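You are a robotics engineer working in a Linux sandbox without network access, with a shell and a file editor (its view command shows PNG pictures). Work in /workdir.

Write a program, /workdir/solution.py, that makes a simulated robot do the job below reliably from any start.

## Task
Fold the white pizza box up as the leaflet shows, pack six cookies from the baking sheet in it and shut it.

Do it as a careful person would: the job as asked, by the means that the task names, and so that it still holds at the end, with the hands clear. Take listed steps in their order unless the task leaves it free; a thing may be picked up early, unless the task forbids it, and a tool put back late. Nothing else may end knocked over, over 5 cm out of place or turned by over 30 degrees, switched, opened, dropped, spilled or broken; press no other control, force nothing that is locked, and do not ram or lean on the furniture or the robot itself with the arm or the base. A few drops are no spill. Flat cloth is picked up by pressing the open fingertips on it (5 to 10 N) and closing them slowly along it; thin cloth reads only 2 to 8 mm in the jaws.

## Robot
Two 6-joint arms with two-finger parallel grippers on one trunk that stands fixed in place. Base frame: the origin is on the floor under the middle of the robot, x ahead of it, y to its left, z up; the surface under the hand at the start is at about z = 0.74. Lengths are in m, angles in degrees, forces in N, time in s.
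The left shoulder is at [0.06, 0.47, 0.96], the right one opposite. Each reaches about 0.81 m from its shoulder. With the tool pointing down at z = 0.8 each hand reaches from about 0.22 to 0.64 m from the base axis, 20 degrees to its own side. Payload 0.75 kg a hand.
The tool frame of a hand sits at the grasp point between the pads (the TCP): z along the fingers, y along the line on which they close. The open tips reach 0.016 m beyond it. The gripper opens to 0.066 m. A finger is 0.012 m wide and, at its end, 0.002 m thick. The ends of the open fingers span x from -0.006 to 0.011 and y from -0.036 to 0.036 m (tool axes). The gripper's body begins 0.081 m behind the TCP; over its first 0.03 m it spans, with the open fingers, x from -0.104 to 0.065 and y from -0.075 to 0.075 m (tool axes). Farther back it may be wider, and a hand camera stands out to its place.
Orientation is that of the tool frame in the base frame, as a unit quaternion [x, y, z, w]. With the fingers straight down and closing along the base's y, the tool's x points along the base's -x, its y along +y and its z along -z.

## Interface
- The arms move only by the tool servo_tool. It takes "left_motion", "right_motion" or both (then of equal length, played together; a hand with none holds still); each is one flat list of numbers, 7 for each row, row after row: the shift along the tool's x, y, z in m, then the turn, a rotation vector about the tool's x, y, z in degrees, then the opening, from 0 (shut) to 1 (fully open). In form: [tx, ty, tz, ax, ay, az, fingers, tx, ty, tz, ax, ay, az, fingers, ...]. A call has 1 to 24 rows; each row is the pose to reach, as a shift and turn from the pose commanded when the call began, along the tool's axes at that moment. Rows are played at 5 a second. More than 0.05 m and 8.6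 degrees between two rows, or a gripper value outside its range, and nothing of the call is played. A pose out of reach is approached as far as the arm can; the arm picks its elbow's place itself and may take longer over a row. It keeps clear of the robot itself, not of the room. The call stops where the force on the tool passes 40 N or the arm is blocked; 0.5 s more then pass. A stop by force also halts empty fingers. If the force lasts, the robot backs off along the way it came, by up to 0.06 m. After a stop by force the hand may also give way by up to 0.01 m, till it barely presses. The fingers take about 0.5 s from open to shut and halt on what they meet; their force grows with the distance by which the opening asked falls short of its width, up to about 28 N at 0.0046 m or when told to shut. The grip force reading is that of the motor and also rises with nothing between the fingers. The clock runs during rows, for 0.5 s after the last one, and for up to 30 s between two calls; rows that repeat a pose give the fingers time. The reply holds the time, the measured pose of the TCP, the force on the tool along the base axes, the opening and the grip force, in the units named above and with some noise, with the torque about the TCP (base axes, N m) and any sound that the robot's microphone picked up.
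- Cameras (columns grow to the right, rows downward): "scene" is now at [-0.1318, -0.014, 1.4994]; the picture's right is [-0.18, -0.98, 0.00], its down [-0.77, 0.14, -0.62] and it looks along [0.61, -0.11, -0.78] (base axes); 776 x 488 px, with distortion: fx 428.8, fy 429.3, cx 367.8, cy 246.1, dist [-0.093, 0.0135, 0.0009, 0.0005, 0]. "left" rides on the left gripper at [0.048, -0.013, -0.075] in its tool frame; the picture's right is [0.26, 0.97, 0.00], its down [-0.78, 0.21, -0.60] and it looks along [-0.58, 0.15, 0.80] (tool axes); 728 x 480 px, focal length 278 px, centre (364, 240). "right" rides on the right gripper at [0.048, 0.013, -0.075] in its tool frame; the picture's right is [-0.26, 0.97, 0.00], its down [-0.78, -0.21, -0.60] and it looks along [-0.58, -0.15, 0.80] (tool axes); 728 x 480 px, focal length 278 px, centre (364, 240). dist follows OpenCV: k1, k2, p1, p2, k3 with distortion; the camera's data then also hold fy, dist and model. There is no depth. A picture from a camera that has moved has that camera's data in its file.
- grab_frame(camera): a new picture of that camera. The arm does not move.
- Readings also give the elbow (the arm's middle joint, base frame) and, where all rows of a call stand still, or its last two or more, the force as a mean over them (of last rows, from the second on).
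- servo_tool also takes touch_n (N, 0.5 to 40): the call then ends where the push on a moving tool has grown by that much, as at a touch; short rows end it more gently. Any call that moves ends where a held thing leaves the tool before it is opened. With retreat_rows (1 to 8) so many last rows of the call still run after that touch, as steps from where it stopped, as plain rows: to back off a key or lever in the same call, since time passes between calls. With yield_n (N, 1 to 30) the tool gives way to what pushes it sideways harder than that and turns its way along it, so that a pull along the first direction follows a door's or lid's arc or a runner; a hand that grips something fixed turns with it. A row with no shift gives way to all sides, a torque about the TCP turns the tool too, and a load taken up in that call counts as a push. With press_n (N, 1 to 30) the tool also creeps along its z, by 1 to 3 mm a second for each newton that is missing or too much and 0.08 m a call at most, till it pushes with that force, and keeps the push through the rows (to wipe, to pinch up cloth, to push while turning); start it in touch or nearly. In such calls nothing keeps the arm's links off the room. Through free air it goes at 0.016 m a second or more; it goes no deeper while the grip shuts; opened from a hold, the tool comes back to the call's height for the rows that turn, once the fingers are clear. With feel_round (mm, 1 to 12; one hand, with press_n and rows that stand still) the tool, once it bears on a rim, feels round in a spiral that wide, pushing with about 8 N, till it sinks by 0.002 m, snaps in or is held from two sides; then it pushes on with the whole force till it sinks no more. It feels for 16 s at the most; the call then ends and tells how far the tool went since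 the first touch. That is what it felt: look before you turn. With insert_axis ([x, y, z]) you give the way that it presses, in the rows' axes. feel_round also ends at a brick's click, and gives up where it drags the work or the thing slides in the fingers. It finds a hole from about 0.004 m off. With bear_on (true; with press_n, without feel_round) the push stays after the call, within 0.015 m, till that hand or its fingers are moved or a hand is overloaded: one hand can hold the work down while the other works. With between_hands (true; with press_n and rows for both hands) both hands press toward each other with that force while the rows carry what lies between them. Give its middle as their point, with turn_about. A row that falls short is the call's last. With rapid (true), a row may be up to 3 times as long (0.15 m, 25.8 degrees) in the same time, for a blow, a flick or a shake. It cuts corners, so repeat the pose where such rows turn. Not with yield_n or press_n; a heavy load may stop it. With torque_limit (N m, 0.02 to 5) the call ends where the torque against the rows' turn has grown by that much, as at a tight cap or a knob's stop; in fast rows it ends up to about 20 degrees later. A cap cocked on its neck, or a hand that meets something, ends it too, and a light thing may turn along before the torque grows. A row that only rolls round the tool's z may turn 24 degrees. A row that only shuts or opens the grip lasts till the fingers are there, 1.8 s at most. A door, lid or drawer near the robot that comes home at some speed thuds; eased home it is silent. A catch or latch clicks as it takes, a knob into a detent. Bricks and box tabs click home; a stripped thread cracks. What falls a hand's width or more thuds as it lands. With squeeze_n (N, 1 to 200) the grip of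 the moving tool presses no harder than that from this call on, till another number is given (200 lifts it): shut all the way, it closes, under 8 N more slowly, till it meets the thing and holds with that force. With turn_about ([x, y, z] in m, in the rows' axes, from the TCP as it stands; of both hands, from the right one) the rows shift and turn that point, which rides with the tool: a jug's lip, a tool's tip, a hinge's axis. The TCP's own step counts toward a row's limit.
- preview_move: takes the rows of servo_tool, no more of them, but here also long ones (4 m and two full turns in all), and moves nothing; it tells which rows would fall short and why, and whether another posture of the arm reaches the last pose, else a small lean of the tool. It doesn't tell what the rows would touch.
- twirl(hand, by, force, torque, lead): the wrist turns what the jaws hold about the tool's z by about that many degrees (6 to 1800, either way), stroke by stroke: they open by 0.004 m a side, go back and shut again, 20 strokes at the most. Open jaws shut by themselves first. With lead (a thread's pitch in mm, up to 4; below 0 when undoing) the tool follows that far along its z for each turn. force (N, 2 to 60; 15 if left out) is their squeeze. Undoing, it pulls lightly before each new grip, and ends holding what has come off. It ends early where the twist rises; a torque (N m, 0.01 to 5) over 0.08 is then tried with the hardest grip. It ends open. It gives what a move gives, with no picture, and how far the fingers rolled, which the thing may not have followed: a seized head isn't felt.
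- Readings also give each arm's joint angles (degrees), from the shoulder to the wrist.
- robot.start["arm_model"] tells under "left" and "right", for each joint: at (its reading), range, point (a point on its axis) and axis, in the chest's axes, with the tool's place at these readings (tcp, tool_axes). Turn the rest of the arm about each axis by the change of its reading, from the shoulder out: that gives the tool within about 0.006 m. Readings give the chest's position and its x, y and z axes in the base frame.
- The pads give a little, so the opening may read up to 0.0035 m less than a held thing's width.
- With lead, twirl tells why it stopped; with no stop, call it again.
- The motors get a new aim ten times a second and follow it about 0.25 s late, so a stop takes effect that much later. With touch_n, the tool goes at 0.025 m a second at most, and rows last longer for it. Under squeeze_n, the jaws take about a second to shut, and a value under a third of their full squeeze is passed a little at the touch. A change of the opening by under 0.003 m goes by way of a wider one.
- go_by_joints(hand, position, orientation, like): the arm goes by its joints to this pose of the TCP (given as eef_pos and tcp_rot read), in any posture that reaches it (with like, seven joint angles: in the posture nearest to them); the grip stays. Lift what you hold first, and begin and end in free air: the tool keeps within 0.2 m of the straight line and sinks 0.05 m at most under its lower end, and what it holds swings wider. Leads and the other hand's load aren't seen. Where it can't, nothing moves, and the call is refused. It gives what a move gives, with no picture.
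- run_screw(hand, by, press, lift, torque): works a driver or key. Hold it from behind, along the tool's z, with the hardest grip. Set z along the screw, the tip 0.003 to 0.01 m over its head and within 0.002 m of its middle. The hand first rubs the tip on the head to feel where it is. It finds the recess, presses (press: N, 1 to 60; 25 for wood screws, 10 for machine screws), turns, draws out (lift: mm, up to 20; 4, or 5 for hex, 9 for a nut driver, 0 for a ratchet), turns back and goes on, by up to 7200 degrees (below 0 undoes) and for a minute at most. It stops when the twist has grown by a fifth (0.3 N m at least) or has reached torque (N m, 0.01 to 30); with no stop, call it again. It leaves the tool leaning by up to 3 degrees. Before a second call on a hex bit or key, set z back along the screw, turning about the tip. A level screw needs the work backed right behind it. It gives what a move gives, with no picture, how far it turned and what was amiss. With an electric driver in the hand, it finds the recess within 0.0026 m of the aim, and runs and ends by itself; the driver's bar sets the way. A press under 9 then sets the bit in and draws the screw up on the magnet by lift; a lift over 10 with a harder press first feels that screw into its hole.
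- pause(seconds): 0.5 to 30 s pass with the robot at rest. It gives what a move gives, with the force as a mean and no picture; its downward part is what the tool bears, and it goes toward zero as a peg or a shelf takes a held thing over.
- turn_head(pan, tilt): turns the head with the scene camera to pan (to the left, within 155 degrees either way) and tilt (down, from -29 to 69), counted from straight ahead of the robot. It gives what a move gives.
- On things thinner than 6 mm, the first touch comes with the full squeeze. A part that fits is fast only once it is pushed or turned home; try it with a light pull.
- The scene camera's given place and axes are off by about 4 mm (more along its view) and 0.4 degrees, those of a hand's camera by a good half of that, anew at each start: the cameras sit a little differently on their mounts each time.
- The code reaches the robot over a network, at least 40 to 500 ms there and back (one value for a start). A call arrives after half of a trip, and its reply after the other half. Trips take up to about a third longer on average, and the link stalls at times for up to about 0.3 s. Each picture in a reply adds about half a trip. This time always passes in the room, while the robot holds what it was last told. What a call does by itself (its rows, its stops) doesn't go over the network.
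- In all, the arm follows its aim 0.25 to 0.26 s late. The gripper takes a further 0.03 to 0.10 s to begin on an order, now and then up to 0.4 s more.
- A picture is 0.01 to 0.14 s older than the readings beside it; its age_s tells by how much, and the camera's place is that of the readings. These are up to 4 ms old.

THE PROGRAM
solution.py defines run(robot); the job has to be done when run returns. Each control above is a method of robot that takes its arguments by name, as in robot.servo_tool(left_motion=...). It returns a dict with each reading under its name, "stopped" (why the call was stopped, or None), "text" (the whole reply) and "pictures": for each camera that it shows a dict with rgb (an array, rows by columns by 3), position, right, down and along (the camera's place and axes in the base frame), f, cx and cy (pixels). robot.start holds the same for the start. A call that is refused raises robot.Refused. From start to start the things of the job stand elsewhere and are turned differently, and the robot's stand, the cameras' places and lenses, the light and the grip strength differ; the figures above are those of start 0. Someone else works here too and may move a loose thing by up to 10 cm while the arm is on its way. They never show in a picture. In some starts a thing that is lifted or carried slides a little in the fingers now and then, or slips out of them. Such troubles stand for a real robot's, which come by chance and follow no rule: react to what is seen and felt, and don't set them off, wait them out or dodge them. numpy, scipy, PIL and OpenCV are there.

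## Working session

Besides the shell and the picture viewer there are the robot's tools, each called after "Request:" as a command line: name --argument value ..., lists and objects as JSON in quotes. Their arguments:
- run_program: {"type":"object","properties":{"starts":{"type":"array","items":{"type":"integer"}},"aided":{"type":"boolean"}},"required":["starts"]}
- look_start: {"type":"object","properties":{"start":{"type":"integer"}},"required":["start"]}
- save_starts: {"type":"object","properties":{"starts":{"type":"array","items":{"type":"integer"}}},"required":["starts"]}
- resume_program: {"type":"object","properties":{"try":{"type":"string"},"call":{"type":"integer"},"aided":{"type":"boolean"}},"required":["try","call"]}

Start 0 reads:
clock: 0.0
left_eef_pos: [0.3153, 0.1604, 1.0588]
left_tcp_rot: [0.002, 1.0, 0.006, -0.004]
left_force: [-0.9, -0.1, -0.2]
left_moment: [0.03, -0.03, 0.01]
left_gripper_width: 0.0658
left_grip_force: 0.0
left_joint angles: [50.5, 8.8, 0.0, 79.0, 0.0, 93.1, 50.3]
left_elbow: [0.1278, 0.3881, 1.2502]
right_eef_pos: [0.3211, -0.1469, 1.0457]
right_tcp_rot: [-0.002, 1.0, -0.007, -0.004]
right_force: [-0.3, 0.1, -0.7]
right_moment: [-0.02, 0.01, 0.01]
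right_gripper_width: 0.0663
right_grip_force: 0.2
right_joint angles: [51.1, 11.6, 0.0, 77.7, 0.0, 91.7, 50.8]
right_elbow: [0.1361, -0.3766, 1.2439]
chest position: [-0.0001, -0.0, 0.9601]
chest axes: [[1.0, 0.0, 0.0], [0.0, 1.0, 0.0], [0.0, 0.0, 1.0]]
head pan, tilt: [-10.5, 51.3]
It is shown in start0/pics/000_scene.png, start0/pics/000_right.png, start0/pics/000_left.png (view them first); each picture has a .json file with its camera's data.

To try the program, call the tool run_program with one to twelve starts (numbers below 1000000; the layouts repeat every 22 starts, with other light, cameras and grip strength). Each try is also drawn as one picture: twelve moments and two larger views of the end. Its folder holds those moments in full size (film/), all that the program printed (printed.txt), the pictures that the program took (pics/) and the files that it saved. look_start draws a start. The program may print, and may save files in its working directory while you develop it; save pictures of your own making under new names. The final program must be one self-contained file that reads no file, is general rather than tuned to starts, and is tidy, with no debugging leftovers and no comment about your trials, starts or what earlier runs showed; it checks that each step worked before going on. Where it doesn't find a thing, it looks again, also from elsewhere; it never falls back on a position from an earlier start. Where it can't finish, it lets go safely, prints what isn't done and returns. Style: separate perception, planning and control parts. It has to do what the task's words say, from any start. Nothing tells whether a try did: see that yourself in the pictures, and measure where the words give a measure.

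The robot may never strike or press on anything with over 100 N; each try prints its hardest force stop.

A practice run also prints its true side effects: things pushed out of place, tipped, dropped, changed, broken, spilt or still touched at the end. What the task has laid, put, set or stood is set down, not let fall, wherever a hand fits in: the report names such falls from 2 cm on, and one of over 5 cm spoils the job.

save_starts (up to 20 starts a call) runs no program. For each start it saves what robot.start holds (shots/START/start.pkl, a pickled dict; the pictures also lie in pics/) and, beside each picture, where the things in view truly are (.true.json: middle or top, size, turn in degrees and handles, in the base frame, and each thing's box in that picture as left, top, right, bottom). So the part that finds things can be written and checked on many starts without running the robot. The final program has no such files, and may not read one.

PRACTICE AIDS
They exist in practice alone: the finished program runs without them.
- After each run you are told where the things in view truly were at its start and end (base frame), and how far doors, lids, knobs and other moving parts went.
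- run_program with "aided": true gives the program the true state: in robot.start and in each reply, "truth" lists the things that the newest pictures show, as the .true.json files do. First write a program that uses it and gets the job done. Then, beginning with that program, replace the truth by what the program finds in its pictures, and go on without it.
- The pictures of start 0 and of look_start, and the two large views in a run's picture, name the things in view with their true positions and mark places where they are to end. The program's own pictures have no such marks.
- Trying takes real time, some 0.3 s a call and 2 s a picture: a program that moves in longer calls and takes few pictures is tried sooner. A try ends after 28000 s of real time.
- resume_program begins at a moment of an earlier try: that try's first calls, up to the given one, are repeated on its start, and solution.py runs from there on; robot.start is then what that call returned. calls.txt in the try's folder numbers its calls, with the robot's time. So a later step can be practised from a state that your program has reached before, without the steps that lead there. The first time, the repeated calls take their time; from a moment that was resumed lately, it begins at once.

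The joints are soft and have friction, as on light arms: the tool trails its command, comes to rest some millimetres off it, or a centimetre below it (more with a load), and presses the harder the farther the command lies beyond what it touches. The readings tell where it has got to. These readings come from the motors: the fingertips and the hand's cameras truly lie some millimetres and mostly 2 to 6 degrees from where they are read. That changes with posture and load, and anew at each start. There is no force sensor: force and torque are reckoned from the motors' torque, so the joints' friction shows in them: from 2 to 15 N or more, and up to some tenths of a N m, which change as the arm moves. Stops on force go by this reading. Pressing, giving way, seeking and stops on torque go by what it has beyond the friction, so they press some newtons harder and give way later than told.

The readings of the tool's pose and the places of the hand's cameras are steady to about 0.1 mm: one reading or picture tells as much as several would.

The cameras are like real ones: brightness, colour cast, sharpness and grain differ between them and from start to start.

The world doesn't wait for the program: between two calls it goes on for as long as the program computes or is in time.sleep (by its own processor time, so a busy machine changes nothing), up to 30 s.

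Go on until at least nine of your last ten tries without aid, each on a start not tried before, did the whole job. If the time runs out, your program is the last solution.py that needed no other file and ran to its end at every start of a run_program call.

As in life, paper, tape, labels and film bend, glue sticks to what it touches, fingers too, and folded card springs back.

```bash
cd /workdir; ls -laR . | head -50; nproc; free -g; python3 -c "import cv2, numpy, scipy; print(cv2.__version__, numpy.__version__, scipy.__version__)"
```

```text
.:
total 16
drwxr-xr-x  4 agent agent 4096 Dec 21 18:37 .
drwxr-xr-x 22 root  root  4096 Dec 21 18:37 ..
drwxr-xr-x  2 agent agent 4096 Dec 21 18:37 pics
drwxr-xr-x  3 agent agent 4096 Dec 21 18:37 start0

./pics:
total 8
drwxr-xr-x 2 agent agent 4096 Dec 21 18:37 .
drwxr-xr-x 4 agent agent 4096 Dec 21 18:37 ..

./start0:
total 12
drwxr-xr-x 3 agent agent 4096 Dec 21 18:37 .
drwxr-xr-x 4 agent agent 4096 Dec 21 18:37 ..
drwxr-xr-x 2 agent agent 4096 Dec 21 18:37 pics

./start0/pics:
total 1460
drwxr-xr-x 2 agent agent   4096 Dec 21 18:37 .
drwxr-xr-x 3 agent agent   4096 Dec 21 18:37 ..
-rw-r--r-- 1 agent agent    198 Jan  1  1970 000_left.json
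-rw-r--r-- 1 agent agent 487144 Jan  1  1970 000_left.png
-rw-r--r-- 1 agent agent    200 Jan  1  1970 000_right.json
-rw-r--r-- 1 agent agent 464922 Jan  1  1970 000_right.png
-rw-r--r-- 1 agent agent    277 Jan  1  1970 000_scene.json
-rw-r--r-- 1 agent agent 517546 Jan  1  1970 000_scene.png
2
               total        used        free      shared  buff/cache   available
Mem:               3           0           3           0           0           3
Swap:              0           0           0
4.12.0 2.3.5 1.16.1
```

View /workdir/start0/pics/000_scene.png

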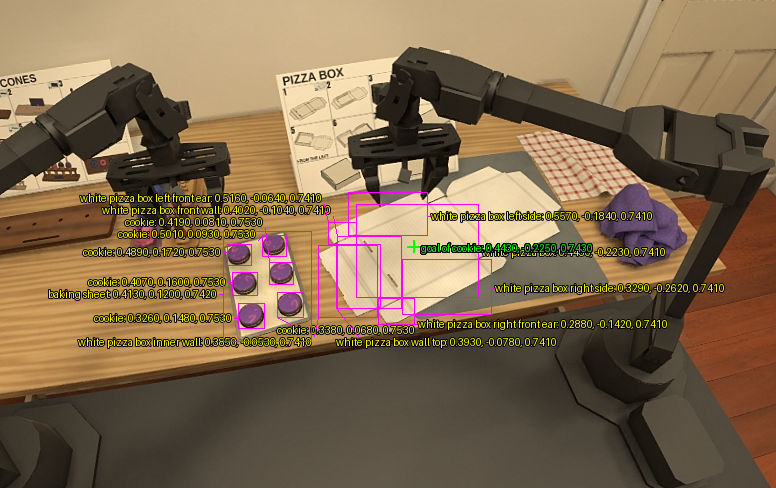

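View /workdir/start0/pics/000_right.png

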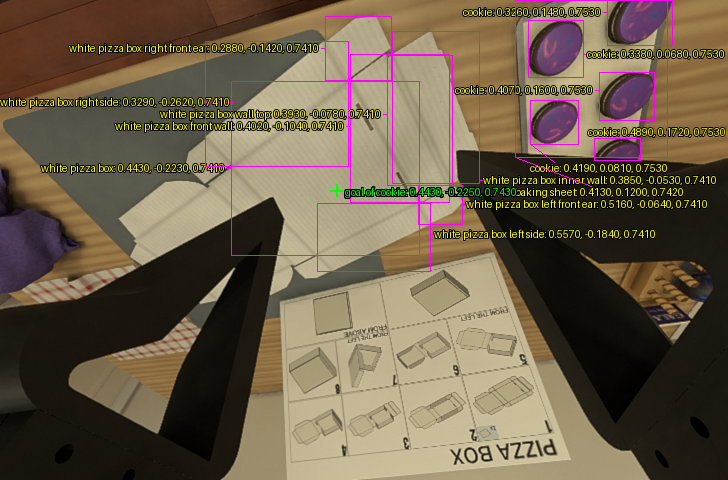

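View /workdir/start0/pics/000_left.png

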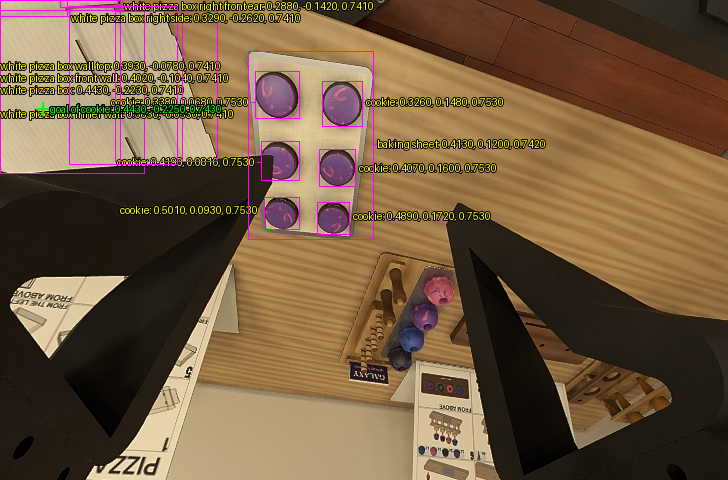

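Request:
save_starts --starts '[0,1,2,3,4,5,6,7,8,9,10,11]'

```text
shots/0: start.pkl, pics/000_scene.true.json, pics/000_right.true.json, pics/000_left.true.json
shots/1: start.pkl, pics/000_scene.true.json, pics/000_right.true.json, pics/000_left.true.json
shots/2: start.pkl, pics/000_scene.true.json, pics/000_right.true.json, pics/000_left.true.json
shots/3: start.pkl, pics/000_scene.true.json, pics/000_right.true.json, pics/000_left.true.json
shots/4: start.pkl, pics/000_scene.true.json, pics/000_right.true.json, pics/000_left.true.json
shots/5: start.pkl, pics/000_scene.true.json, pics/000_right.true.json, pics/000_left.true.json
shots/6: start.pkl, pics/000_scene.true.json, pics/000_right.true.json, pics/000_left.true.json
shots/7: start.pkl, pics/000_scene.true.json, pics/000_right.true.json, pics/000_left.true.json
shots/8: start.pkl, pics/000_scene.true.json, pics/000_right.true.json, pics/000_left.true.json
shots/9: start.pkl, pics/000_scene.true.json, pics/000_right.true.json, pics/000_left.true.json
shots/10: start.pkl, pics/000_scene.true.json, pics/000_right.true.json, pics/000_left.true.json
shots/11: start.pkl, pics/000_scene.true.json, pics/000_right.true.json, pics/000_left.true.json
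```

```bash
cd /workdir; ls -R shots/0; cat shots/0/pics/000_scene.true.json; echo; cat shots/0/pics/000_scene.json; python3 -c "
import pickle
s=pickle.load(open('shots/0/start.pkl','rb'))
for k,v in s.items():
    if k=='pictures':
        for c,p in v.items(): print(c,{a:(b if a!='rgb' else b.shape) for a,b in p.items()})
    else: print(k, repr(v))
"
```

```text
shots/0:
pics
start.pkl

shots/0/pics:
000_left.json
000_left.png
000_left.true.json
000_right.json
000_right.png
000_right.true.json
000_scene.json
000_scene.png
000_scene.true.json
{"time_s": 0.0, "things": [{"name": "white pizza box", "centre": [0.443, -0.223, 0.741], "size": [0.193, 0.203, 0.003], "yaw": -161.0, "tilt": 0, "foot_top_z": [0.74, 0.743], "box": [356, 204, 478, 297]}, {"name": "cookie", "centre": [0.407, 0.16, 0.753], "size": [0.05, 0.05, 0.018], "yaw": -161.0, "tilt": 0, "foot_top_z": [0.744, 0.761], "box": [232, 272, 257, 295]}, {"name": "white pizza box inside", "top": [0.443, -0.225, 0.743], "size": [0.166, 0.166], "yaw": -161.0}, {"name": "cookie", "centre": [0.338, 0.068, 0.753], "size": [0.05, 0.05, 0.018], "yaw": 149.0, "tilt": 0, "foot_top_z": [0.744, 0.761], "box": [277, 292, 303, 317]}, {"name": "cookie", "centre": [0.489, 0.172, 0.753], "size": [0.05, 0.05, 0.018], "yaw": -61.0, "tilt": 0, "foot_top_z": [0.744, 0.761], "box": [227, 244, 251, 265]}, {"name": "cookie", "centre": [0.501, 0.093, 0.753], "size": [0.05, 0.05, 0.018], "yaw": -11.0, "tilt": 0, "foot_top_z": [0.744, 0.761], "box": [262, 235, 286, 256]}, {"name": "cookie", "centre": [0.419, 0.081, 0.753], "size": [0.05, 0.05, 0.018], "yaw": -111.0, "tilt": 0, "foot_top_z": [0.744, 0.761], "box": [269, 262, 293, 284]}, {"name": "cookie", "centre": [0.326, 0.148, 0.753], "size": [0.05, 0.05, 0.018], "yaw": 99.0, "tilt": 0,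 "foot_top_z": [0.744, 0.761], "box": [238, 303, 264, 328]}, {"name": "white pizza box right front ear", "centre": [0.288, -0.142, 0.741], "handles": [[0.284, -0.119, 0.741]], "moves": "turns", "axis": [0.95, 0.32, 0.0], "pivot": [0.296, -0.169, 0.741], "now": -0.0, "shut_open": [90.0, 0.0], "box": [378, 298, 414, 324]}, {"name": "white pizza box front wall", "centre": [0.402, -0.104, 0.741], "moves": "turns", "axis": [0.95, 0.32, 0.0], "pivot": [0.41, -0.127, 0.741], "now": -0.0, "shut_open": [90.0, 0.0], "box": [337, 236, 401, 308]}, {"name": "white pizza box wall top", "centre": [0.393, -0.078, 0.741], "moves": "turns", "axis": [0.95, 0.32, 0.0], "pivot": [0.395, -0.082, 0.741], "now": -0.0, "shut_open": [90.0, 0.0], "box": [336, 244, 380, 308]}, {"name": "white pizza box inner wall", "centre": [0.385, -0.053, 0.741], "handles": [[0.38, -0.038, 0.741]], "moves": "turns", "axis": [0.95, 0.32, 0.0], "pivot": [0.392, -0.075, 0.741], "now": 0.0, "shut_open": [90.0, 0.0], "box": [318, 245, 377, 317]}, {"name": "white pizza box right side", "centre": [0.329, -0.262, 0.741], "moves": "turns", "axis": [-0.32, 0.95, 0.0], "pivot": [0.352, -0.254, 0.741], "now": 0.0, "shut_open": [90.0, 0.0], "box": [402, 259, 491, 314]}, {"name": "baking sheet", "centre": [0.413, 0.12, 0.742], "size": [0.15, 0.25, 0.004], "yaw": -81.0, "tilt": 0, "foot_top_z": [0.74, 0.744], "box": [223, 231, 311, 341]}, {"name": "white pizza box left front ear", "centre": [0.516, -0.064, 0.741], "handles": [[0.499, -0.045, 0.741]], "moves": "turns", "axis": [0.95, 0.32, 0.0], "pivot": [0.526, -0.091, 0.741], "now": -0.0, "shut_open": [90.0, 0.0], "box": [328, 222, 356, 244]}, {"name": "white pizza box left side", "centre": [0.557, -0.184, 0.741], "moves": "turns", "axis": [0.32, -0.95, 0.0], "pivot": [0.534,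 -0.192, 0.741], "now": 0.0, "shut_open": [90.0, 0.0], "box": [348, 192, 427, 235]}]}
{"position": [-0.1318, -0.014, 1.4994], "right": [-0.1828, -0.9831, 0.0], "down": [-0.7676, 0.1428, -0.6248], "along": [0.6142, -0.1142, -0.7808], "f": 428.8, "cx": 367.8, "cy": 246.1, "fy": 429.3, "dist": [-0.093, 0.0135, 0.0009, 0.0005, 0], "model": "radial", "age_s": 0.022}stopped None
text 'clock: 0.0\nleft_eef_pos: [0.3153, 0.1604, 1.0588]\nleft_tcp_rot: [0.002, 1.0, 0.006, -0.004]\nleft_force: [-0.9, -0.1, -0.2]\nleft_moment: [0.03, -0.03, 0.01]\nleft_gripper_width: 0.0658\nleft_grip_force: 0.0\nleft_joint angles: [50.5, 8.8, 0.0, 79.0, 0.0, 93.1, 50.3]\nleft_elbow: [0.1278, 0.3881, 1.2502]\nright_eef_pos: [0.3211, -0.1469, 1.0457]\nright_tcp_rot: [-0.002, 1.0, -0.007, -0.004]\nright_force: [-0.3, 0.1, -0.7]\nright_moment: [-0.02, 0.01, 0.01]\nright_gripper_width: 0.0663\nright_grip_force: 0.2\nright_joint angles: [51.1, 11.6, 0.0, 77.7, 0.0, 91.7, 50.8]\nright_elbow: [0.1361, -0.3766, 1.2439]\nchest position: [-0.0001, -0.0, 0.9601]\nchest axes: [[1.0, 0.0, 0.0], [0.0, 1.0, 0.0], [0.0, 0.0, 1.0]]\nhead pan, tilt: [-10.5, 51.3]'
clock 0.0
left_eef_pos [0.3153, 0.1604, 1.0588]
left_tcp_rot [0.002, 1.0, 0.006, -0.004]
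left_force [-0.9, -0.1, -0.2]
left_moment [0.03, -0.03, 0.01]
left_gripper_width 0.0658
left_grip_force 0.0
left_joint angles [50.5, 8.8, 0.0, 79.0, 0.0, 93.1, 50.3]
left_elbow [0.1278, 0.3881, 1.2502]
right_eef_pos [0.3211, -0.1469, 1.0457]
right_tcp_rot [-0.002, 1.0, -0.007, -0.004]
right_force [-0.3, 0.1, -0.7]
right_moment [-0.02, 0.01, 0.01]
right_gripper_width 0.0663
right_grip_force 0.2
right_joint angles [51.1, 11.6, 0.0, 77.7, 0.0, 91.7, 50.8]
right_elbow [0.1361, -0.3766, 1.2439]
chest position [-0.0001, -0.0, 0.9601]
chest axes [[1.0, 0.0, 0.0], [0.0, 1.0, 0.0], [0.0, 0.0, 1.0]]
head pan, tilt [-10.5, 51.3]
scene {'position': array([-0.1318, -0.014 ,  1.4994]), 'right': array([-0.1828, -0.9831,  0.    ]), 'down': array([-0.7676,  0.1428, -0.6248]), 'along': array([ 0.6142, -0.1142, -0.7808]), 'f': 428.8, 'cx': 367.8, 'cy': 246.1, 'fy': 429.3, 'dist': array([-0.093 ,  0.0135,  0.0009,  0.0005,  0.    ]), 'model': 'radial', 'age_s': 0.022, 'rgb': (488, 776, 3)}
right {'position': array([ 0.2751, -0.1333,  1.1198]), 'right': array([ 0.2529,  0.9673, -0.016 ]), 'down': array([ 0.7822, -0.1947,  0.5918]), 'along': array([ 0.5694, -0.1622, -0.8058]), 'f': 278.4, 'cx': 364.0, 'cy': 240.0, 'age_s': 0.042, 'rgb': (480, 728, 3)}
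left {'position': array([0.2677, 0.1463, 1.1347]), 'right': array([-0.2526,  0.9675,  0.0144]), 'down': array([0.7823, 0.1955, 0.5915]), 'along': array([ 0.5695,  0.1606, -0.8062]), 'f': 278.4, 'cx': 364.0, 'cy': 240.0, 'age_s': 0.049, 'rgb': (480, 728, 3)}
arm_model {'left': {'at': [50.53, 8.84, 0.0, 79.02, -0.03, 93.09, 50.31], 'range': [[-175.0, 175.0], [-104.0, 70.0], [0.0, 0.0], [2.0, 178.0], [-175.0, 175.0], [-105.0, 126.0], [-175.0, 175.0]], 'point': [[0.06, 0.47, -0.048], [0.06, 0.47, 0.0], [0.06, 0.47, 0.0], [0.1267, 0.389, 0.2873], [0.2538, 0.2347, 0.2947], [0.3173, 0.1576, 0.2985], [0.3162, 0.1589, 0.1938]], 'axis': [[0.0, 0.0, -1.0], [0.772, 0.6357, 0.0], [0.0, 0.0, 0.0], [0.772, 0.6357, 0.0], [-0.6352, 0.7714, -0.0373], [0.772, 0.6357, 0.0005], [0.0101, -0.013, 0.9999]], 'slides': [False, False, False, False, False, False, False], 'tcp': [0.3153, 0.1602, 0.0988], 'tool_axes': [[-1.0, 0.003, 0.0094], [0.0031, 0.9999, 0.013], [-0.0094, 0.013, -0.9999]]}, 'right': {'at': [51.08, 11.65, 0.0, 77.66, -0.02, 91.65, 50.82], 'range': [[-175.0, 175.0], [-104.0, 70.0], [0.0, 0.0], [2.0, 178.0], [-175.0, 175.0], [-105.0, 126.0], [-175.0, 175.0]], 'point': [[0.06, -0.47, -0.048], [0.06, -0.47, 0.0], [0.06, -0.47, 0.0], [0.1347, -0.3775, 0.2818], [0.2603, -0.2219, 0.2842], [0.3231, -0.1441, 0.2855], [0.3221, -0.1455, 0.1807]], 'axis': [[0.0, 0.0, 1.0], [-0.778, 0.6282, 0.0], [0.0, 0.0, 0.0], [-0.778, 0.6282, 0.0], [0.6282, 0.778, 0.0122], [-0.778, 0.6282, -0.0003], [-0.0103, -0.0132, -0.9999]], 'slides': [False, False, False, False, False, False, False], 'tcp': [0.3212, -0.1467, 0.0857], 'tool_axes': [[-0.9999, -0.0037, 0.0095], [-0.0038, 0.9999, -0.0131], [-0.0095, -0.0132, -0.9999]]}}
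```

View /workdir/shots/0/pics/000_scene.png

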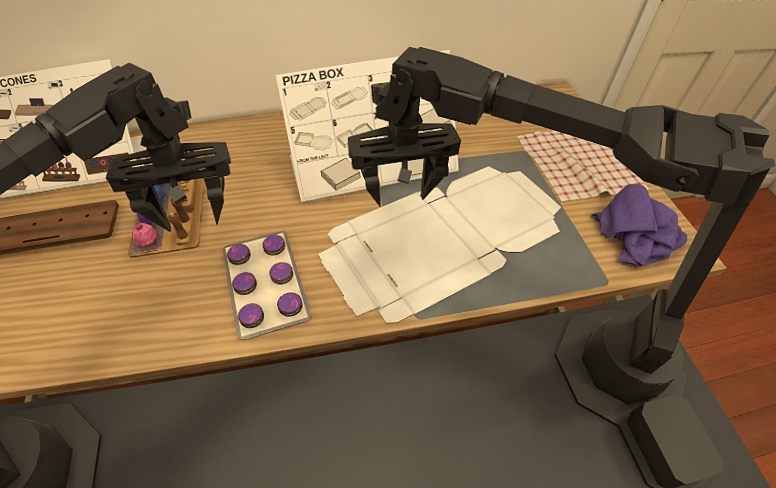

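```bash
cd /workdir; mkdir -p v; python3 -c "
import cv2,numpy as np
for g in range(2):
    ims=[cv2.imread(f'shots/{i}/pics/000_scene.png') for i in range(g*6,g*6+6)]
    ims=[cv2.resize(im,(776,488)) for im in ims]
    m=np.vstack([np.hstack(ims[i:i+2]) for i in range(0,6,2)])
    cv2.imwrite(f'v/m{g}.png',m)
"
python3 -c "
import json
for i in range(12):
    d={}
    for c in ['scene','left','right']:
        for t in json.load(open(f'shots/{i}/pics/000_{c}.true.json'))['things']:
            d[t['name']]=t
    b=d['white pizza box'];s=d.get('baking sheet')
    print(i,b['centre'],b['size'],b['yaw'],s and (s['centre'],s['yaw'],s['size']),d['cookie']['size'], [k.replace('white pizza box ','') for k in d])
"
```

```text
0 [0.443, -0.223, 0.741] [0.193, 0.203, 0.003] -161.0 ([0.413, 0.12, 0.742], -81.0, [0.15, 0.25, 0.004]) [0.05, 0.05, 0.018] ['white pizza box', 'cookie', 'inside', 'right front ear', 'front wall', 'wall top', 'inner wall', 'right side', 'baking sheet', 'left front ear', 'left side']
1 [0.322, -0.074, 0.741] [0.193, 0.203, 0.003] 158.0 None [0.05, 0.05, 0.018] ['white pizza box', 'cookie', 'inside', 'front wall', 'wall top', 'left side', 'inner wall', 'left front ear', 'right side', 'right front ear', 'stand pillar']
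2 [0.307, -0.201, 0.741] [0.193, 0.203, 0.003] 152.0 ([0.429, 0.17, 0.742], 96.0, [0.15, 0.25, 0.004]) [0.05, 0.05, 0.018] ['white pizza box', 'cookie', 'inside', 'stand pillar', 'front wall', 'baking sheet', 'wall top', 'inner wall', 'right front ear', 'wafer roll']
3 [0.334, -0.065, 0.741] [0.193, 0.203, 0.003] 143.0 None [0.05, 0.05, 0.018] ['white pizza box', 'cookie', 'inside', 'right side', 'right front ear', 'front wall', 'wall top', 'inner wall', 'back wall', 'stand pillar', 'left side']
4 [0.381, -0.119, 0.741] [0.193, 0.203, 0.003] 179.0 ([0.389, 0.253, 0.742], -90.0, [0.15, 0.25, 0.004]) [0.05, 0.05, 0.018] ['white pizza box', 'cookie', 'inside', 'stand pillar', 'baking sheet', 'wafer roll', 'pink ice cream ball', 'purple ice cream ball', 'right front ear']
5 [0.311, -0.299, 0.741] [0.193, 0.203, 0.003] -157.0 ([0.369, 0.089, 0.742], 77.0, [0.15, 0.25, 0.004]) [0.05, 0.05, 0.018] ['white pizza box', 'cookie', 'inside', 'baking sheet', 'left side', 'left front ear', 'front wall', 'wall top', 'stand pillar', 'inner wall']
6 [0.374, -0.221, 0.741] [0.193, 0.203, 0.003] 175.0 ([0.358, 0.131, 0.742], -17.0, [0.15, 0.25, 0.004]) [0.05, 0.05, 0.018] ['white pizza box', 'cookie', 'inside', 'baking sheet', 'stand pillar', 'pink ice cream ball', 'wafer roll', 'inner wall', 'wall top', 'right front ear']
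7 [0.468, -0.193, 0.741] [0.193, 0.203, 0.003] 178.0 ([0.445, 0.185, 0.742], -90.0, [0.15, 0.25, 0.004]) [0.05, 0.05, 0.018] ['white pizza box', 'cookie', 'inside', 'right front ear', 'wall top', 'inner wall', 'front wall', 'right side', 'baking sheet', 'left front ear', 'right back ear']
8 [0.379, -0.275, 0.741] [0.193, 0.203, 0.003] 168.0 ([0.401, 0.039, 0.742], -84.0, [0.15, 0.25, 0.004]) [0.05, 0.05, 0.018] ['white pizza box', 'cookie', 'inside', 'right front ear', 'front wall', 'wall top', 'inner wall', 'right side', 'baking sheet', 'left front ear', 'left side']
9 [0.368, -0.261, 0.741] [0.193, 0.203, 0.003] -169.0 ([0.395, 0.05, 0.742], 104.0, [0.15, 0.25, 0.004]) [0.05, 0.05, 0.018] ['white pizza box', 'cookie', 'inside', 'baking sheet', 'back wall', 'left side', 'left back ear', 'inner wall', 'stand pillar', 'box leaflet', 'right side']
10 [0.413, -0.247, 0.741] [0.193, 0.203, 0.003] 149.0 ([0.446, 0.11, 0.742], -90.0, [0.15, 0.25, 0.004]) [0.05, 0.05, 0.018] ['white pizza box', 'cookie', 'inside', 'baking sheet', 'right side', 'right front ear', 'front wall', 'wall top', 'right back ear', 'inner wall', 'stand pillar']
11 [0.446, -0.249, 0.741] [0.193, 0.203, 0.003] -168.0 ([0.43, 0.089, 0.742], -173.0, [0.15, 0.25, 0.004]) [0.05, 0.05, 0.018] ['white pizza box', 'cookie', 'inside', 'baking sheet', 'right front ear', 'wall top', 'front wall', 'inner wall', 'right side', 'stand pillar', 'left front ear']
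```

View /workdir/v/m0.png

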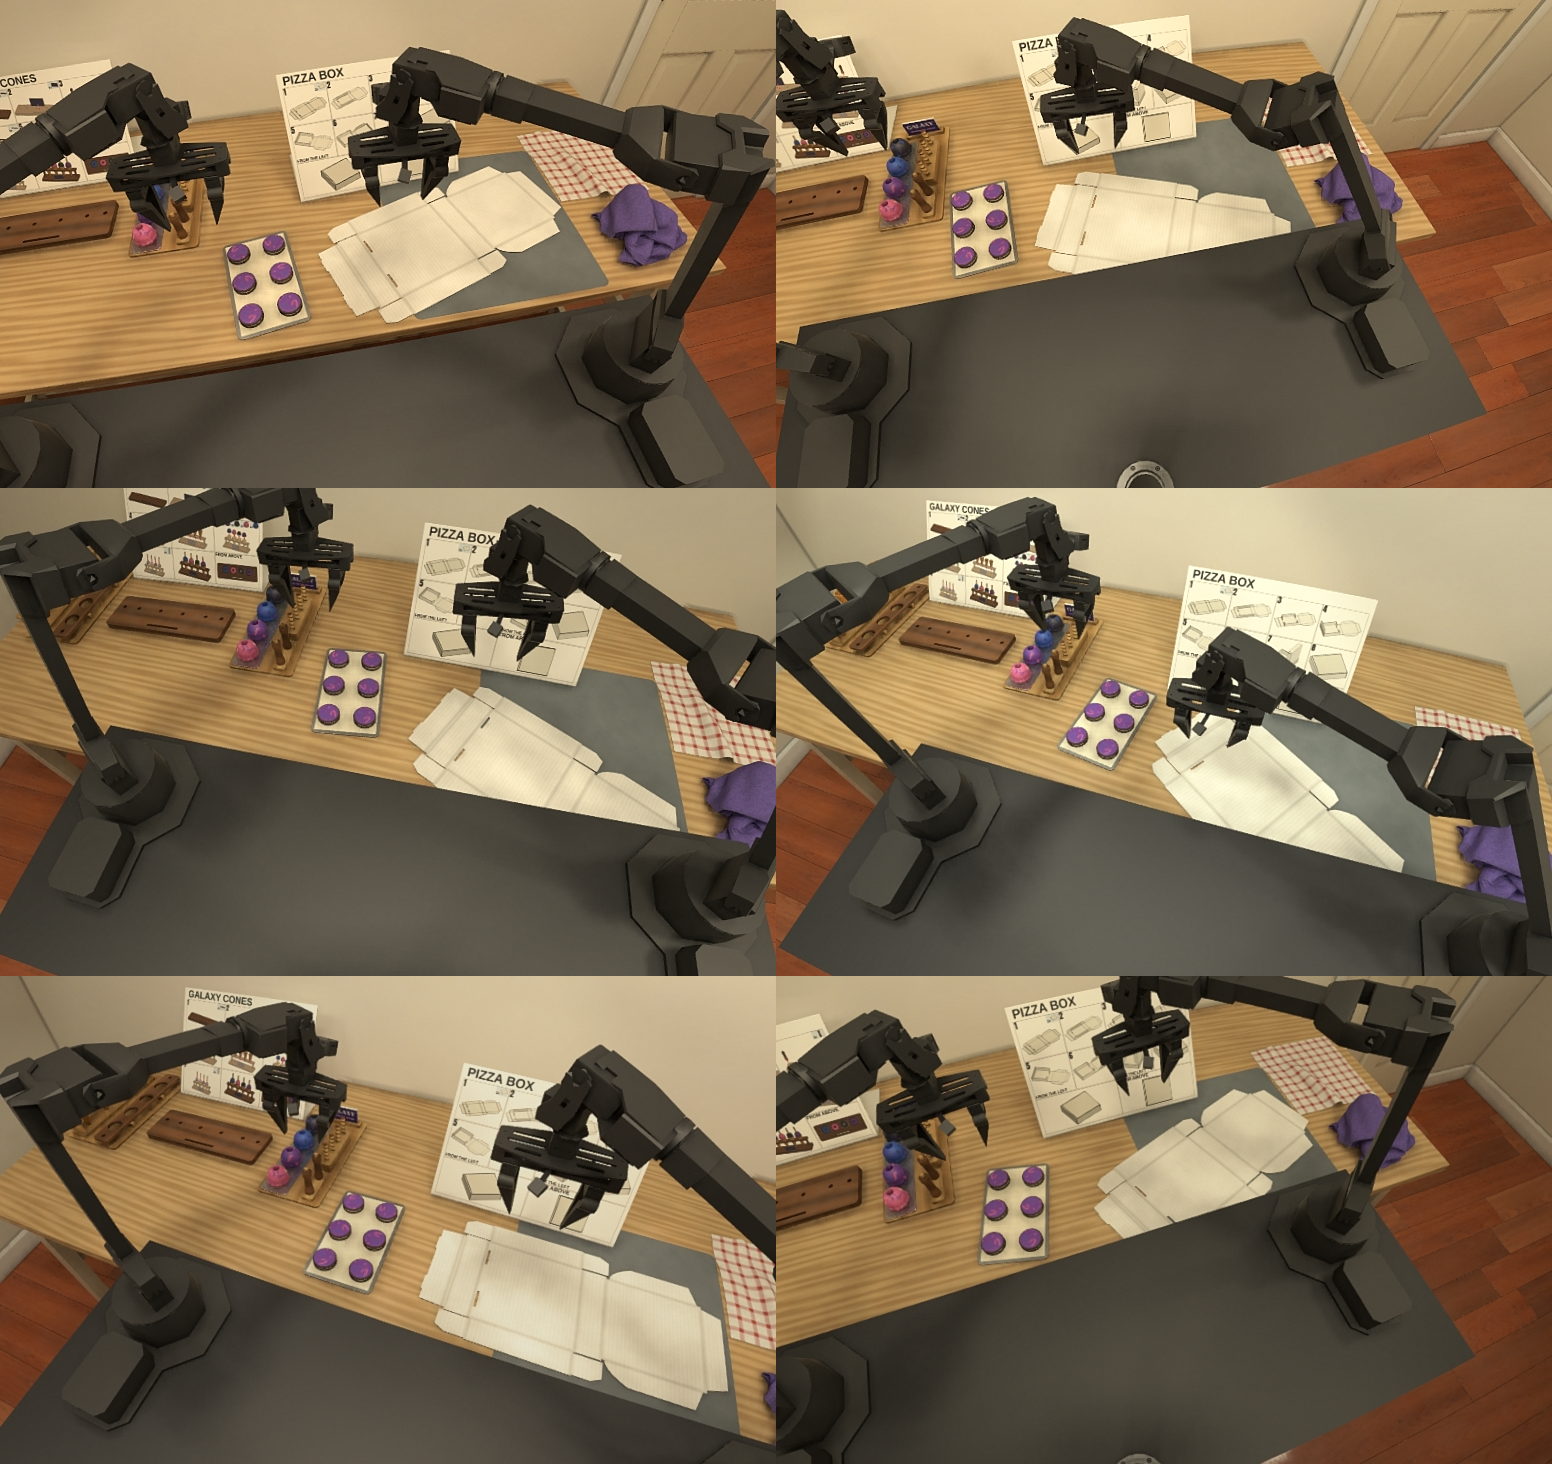

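View /workdir/v/m1.png

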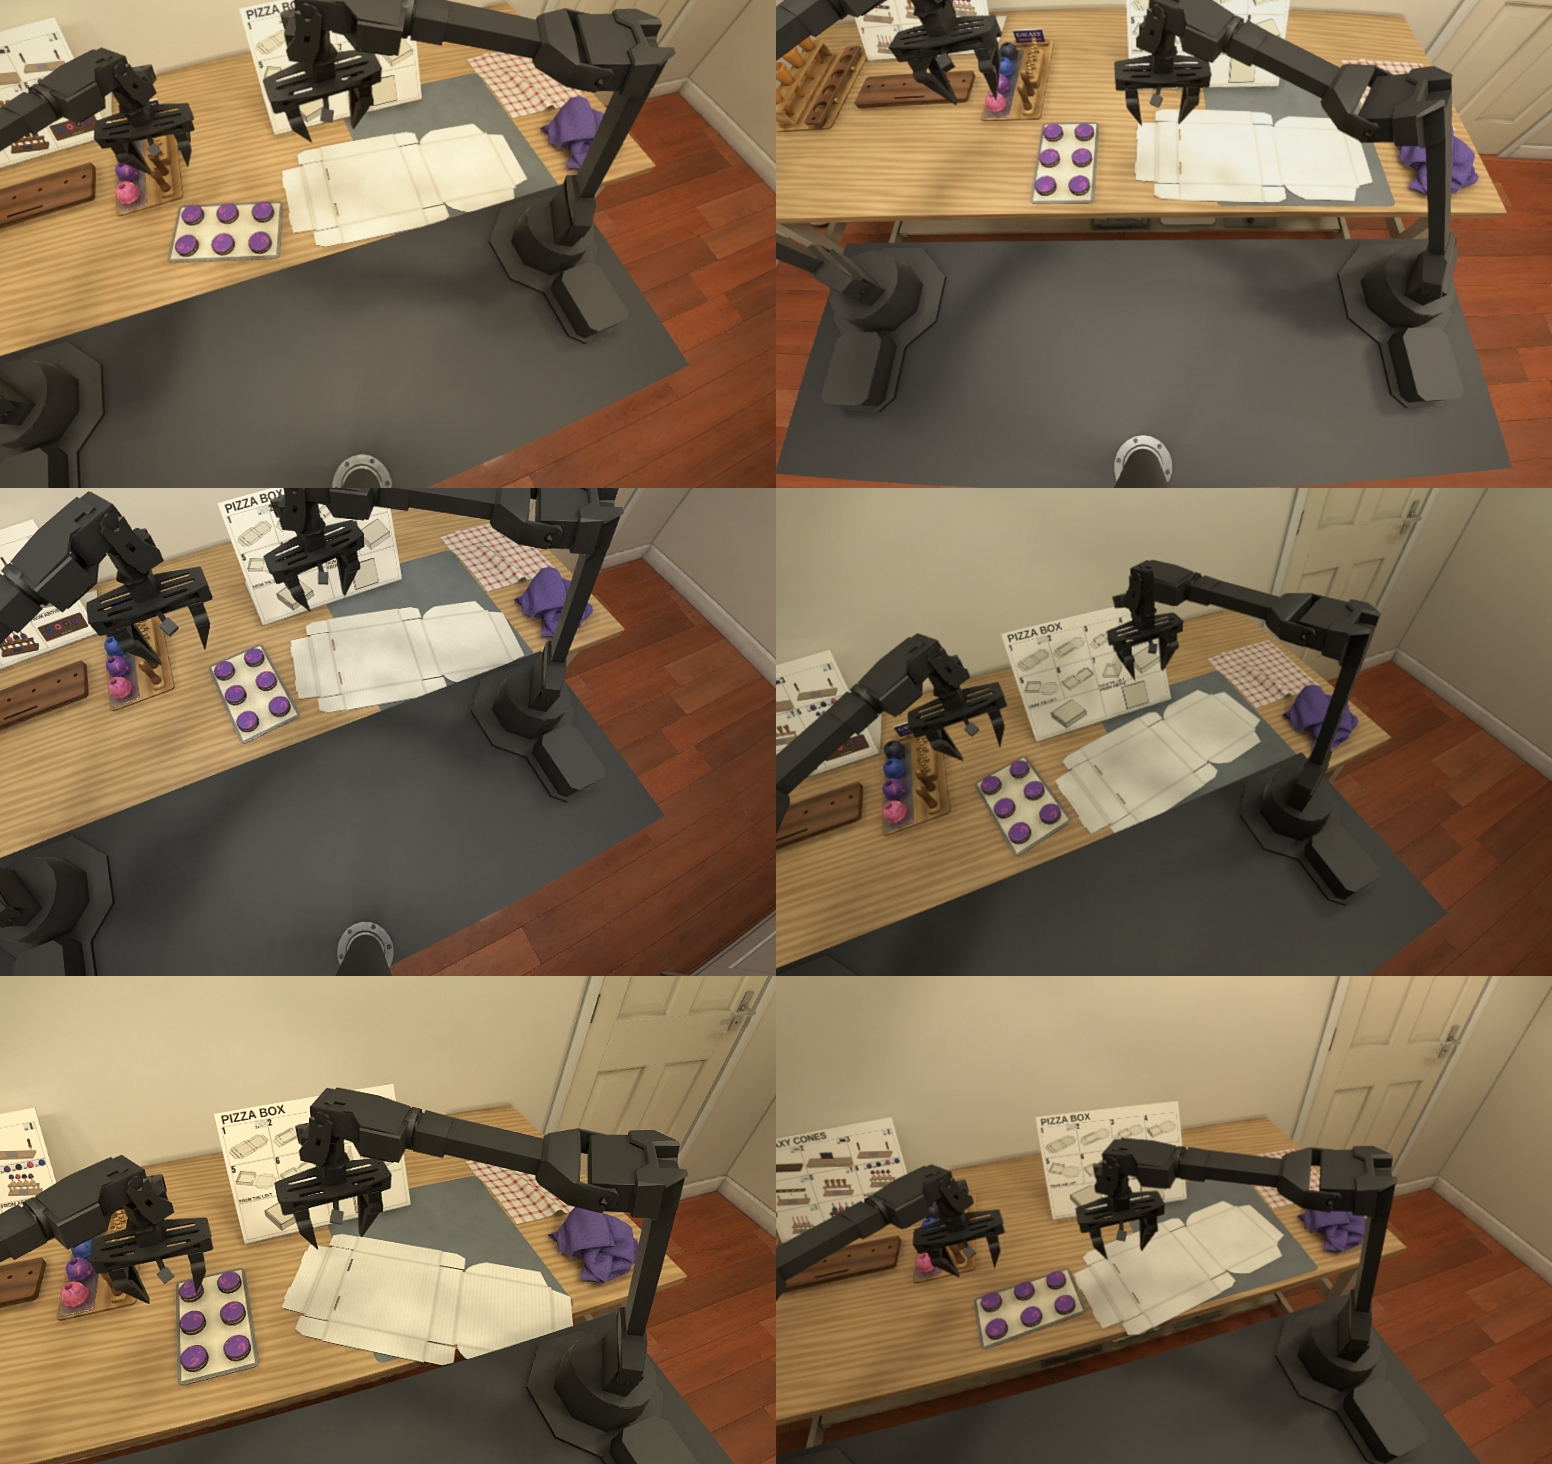

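Request:
save_starts --starts '[12,13,14,15,16,17,18,19,20,21]'

```text
shots/12: start.pkl, pics/000_scene.true.json, pics/000_right.true.json, pics/000_left.true.json
shots/13: start.pkl, pics/000_scene.true.json, pics/000_right.true.json, pics/000_left.true.json
shots/14: start.pkl, pics/000_scene.true.json, pics/000_right.true.json, pics/000_left.true.json
shots/15: start.pkl, pics/000_scene.true.json, pics/000_right.true.json, pics/000_left.true.json
shots/16: start.pkl, pics/000_scene.true.json, pics/000_right.true.json, pics/000_left.true.json
shots/17: start.pkl, pics/000_scene.true.json, pics/000_right.true.json, pics/000_left.true.json
shots/18: start.pkl, pics/000_scene.true.json, pics/000_right.true.json, pics/000_left.true.json
shots/19: start.pkl, pics/000_scene.true.json, pics/000_right.true.json, pics/000_left.true.json
shots/20: start.pkl, pics/000_scene.true.json, pics/000_right.true.json, pics/000_left.true.json
shots/21: start.pkl, pics/000_scene.true.json, pics/000_right.true.json, pics/000_left.true.json
```

```bash
cd /workdir; python3 -c "
import cv2,numpy as np
im=cv2.imread('shots/0/pics/000_right.png')
c=im[240:480,270:590][::-1,::-1]
cv2.imwrite('v/leaf.png',cv2.resize(c,None,fx=4,fy=4,interpolation=cv2.INTER_CUBIC))
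"
```

```text
(no output)
```

View /workdir/v/leaf.png

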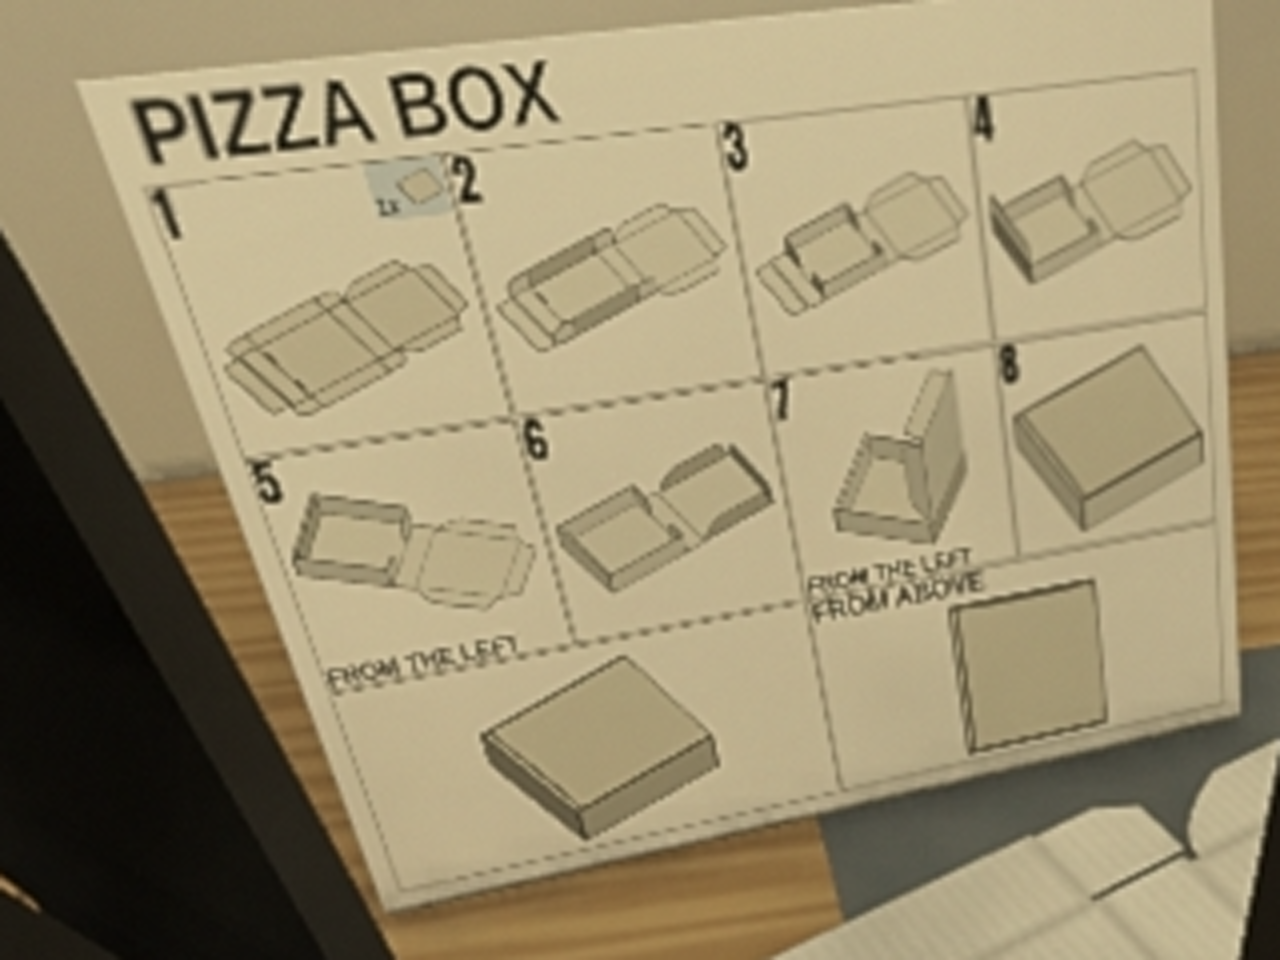

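```bash
cd /workdir; cat > lay.py <<'E'
import json,numpy as np
parts={}
for i in range(22):
    d={};ck=[]
    for c in ['scene','left','right']:
        for t in json.load(open(f'shots/{i}/pics/000_{c}.true.json'))['things']:
            d[t['name']]=t
            if t['name']=='cookie' and t['centre'] not in ck: ck.append(t['centre'])
    b=d['white pizza box'];s=d.get('baking sheet')
    yaw=np.radians(b['yaw']);R=np.array([[np.cos(yaw),-np.sin(yaw),0],[np.sin(yaw),np.cos(yaw),0],[0,0,1]])
    lf=d.get('box leaflet')
    print(i,b['centre'][:2],round((b['yaw']%360)-180),s and (s['centre'][:2],s['yaw']),len(ck),np.round(np.mean(ck,0)[:2],3), lf and (lf['centre'],lf.get('size'),lf.get('yaw')))
    for k,t in d.items():
        if 'pivot' in t and 'pizza' in k:
            parts.setdefault(k,[]).append(np.r_[R.T@(np.array(t['centre'])-b['centre']),R.T@(np.array(t['pivot'])-b['centre']),R.T@np.array(t['axis']),t['shut_open']])
np.set_printoptions(precision=4,suppress=True,linewidth=200)
for k,v in parts.items(): print(k,len(v),np.mean(v,0))
E
python3 lay.py; python3 -c "
import cv2,numpy as np
ims=[cv2.resize(cv2.imread(f'shots/{i}/pics/000_scene.png'),(517,325),interpolation=cv2.INTER_AREA) for i in range(12,22)]
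ims+=[ims[0]*0]*2
m=np.vstack([np.hstack(ims[i:i+3]) for i in range(0,12,3)])
cv2.imwrite(f'v/m2.png',m)
"
```

```text
0 [0.443, -0.223] 19 ([0.413, 0.12], -81.0) 6 [0.413 0.12 ] None
1 [0.322, -0.074] -22 None 6 [0.396 0.271] None
2 [0.307, -0.201] -28 ([0.429, 0.17], 96.0) 6 [0.429 0.17 ] None
3 [0.334, -0.065] -37 None 6 [0.414 0.274] None
4 [0.381, -0.119] -1 ([0.389, 0.253], -90.0) 6 [0.389 0.253] None
5 [0.311, -0.299] 23 ([0.369, 0.089], 77.0) 6 [0.369 0.089] None
6 [0.374, -0.221] -5 ([0.358, 0.131], -17.0) 6 [0.358 0.131] None
7 [0.468, -0.193] -2 ([0.445, 0.185], -90.0) 6 [0.445 0.185] None
8 [0.379, -0.275] -12 ([0.401, 0.039], -84.0) 6 [0.401 0.039] None
9 [0.368, -0.261] 11 ([0.395, 0.05], 104.0) 6 [0.395 0.05 ] ([0.656, -0.245, 0.873], [0.42, 0.193, 0.265], -91.0)
10 [0.413, -0.247] -31 ([0.446, 0.11], -90.0) 6 [0.446 0.11 ] None
11 [0.446, -0.249] 12 ([0.43, 0.089], -173.0) 6 [0.43 0.09] None
12 [0.399, -0.096] 2 None 6 [0.413 0.297] None
13 [0.356, -0.199] 32 ([0.396, 0.16], -90.0) 6 [0.396 0.16 ] None
14 [0.366, -0.183] -31 None 6 [0.383 0.216] None
15 [0.351, -0.24] 22 ([0.357, 0.128], 11.0) 6 [0.357 0.128] None
16 [0.461, -0.064] 3 ([0.5, 0.298], 81.0) 6 [0.5   0.298] None
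17 [0.361, -0.142] -12 ([0.402, 0.186], 104.0) 6 [0.402 0.186] None
18 [0.31, -0.148] -2 None 6 [0.459 0.172] ([0.644, -0.147, 0.873], [0.42, 0.193, 0.265], -88.0)
19 [0.448, -0.24] 5 ([0.525, 0.125], 113.0) 6 [0.525 0.125] None
20 [0.404, -0.028] 5 None 6 [0.396 0.26 ] None
21 [0.382, -0.201] -33 ([0.345, 0.172], -161.0) 6 [0.345 0.172] None
white pizza box right front ear 17 [ 0.1206 -0.1277  0.      0.1212 -0.0984  0.     -1.0006 -0.0004  0.     90.      0.    ]
white pizza box front wall 18 [-0.0001 -0.126   0.     -0.0001 -0.1016  0.     -1.0007 -0.0006  0.     90.      0.    ]
white pizza box wall top 19 [ 0.     -0.1533  0.     -0.     -0.1497  0.     -1.0009 -0.0005  0.     90.      0.    ]
white pizza box inner wall 19 [-0.0002 -0.1802  0.      0.     -0.1566  0.     -1.0008 -0.0002  0.     90.      0.    ]
white pizza box right side 14 [ 0.1207 -0.0002  0.      0.0965 -0.0002  0.      0.0004 -1.0005  0.     90.      0.    ]
white pizza box left front ear 11 [-0.1204 -0.1273  0.     -0.1212 -0.0981  0.     -1.0013 -0.0008  0.     90.      0.    ]
white pizza box left side 11 [-0.1208 -0.0001  0.     -0.0964 -0.0002  0.     -0.0012  1.0011  0.     90.      0.    ]
white pizza box back wall 5 [ 0.0002  0.1256  0.     -0.0003  0.1012  0.      0.9999  0.0005  0.     90.      0.    ]
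white pizza box right back ear 5 [ 0.1205  0.1251  0.      0.1212  0.098   0.      1.0012  0.0012  0.     90.      0.    ]
white pizza box left back ear 3 [-0.1206  0.1244  0.     -0.1213  0.0978  0.      1.0011  0.0028  0.     90.      0.    ]
```

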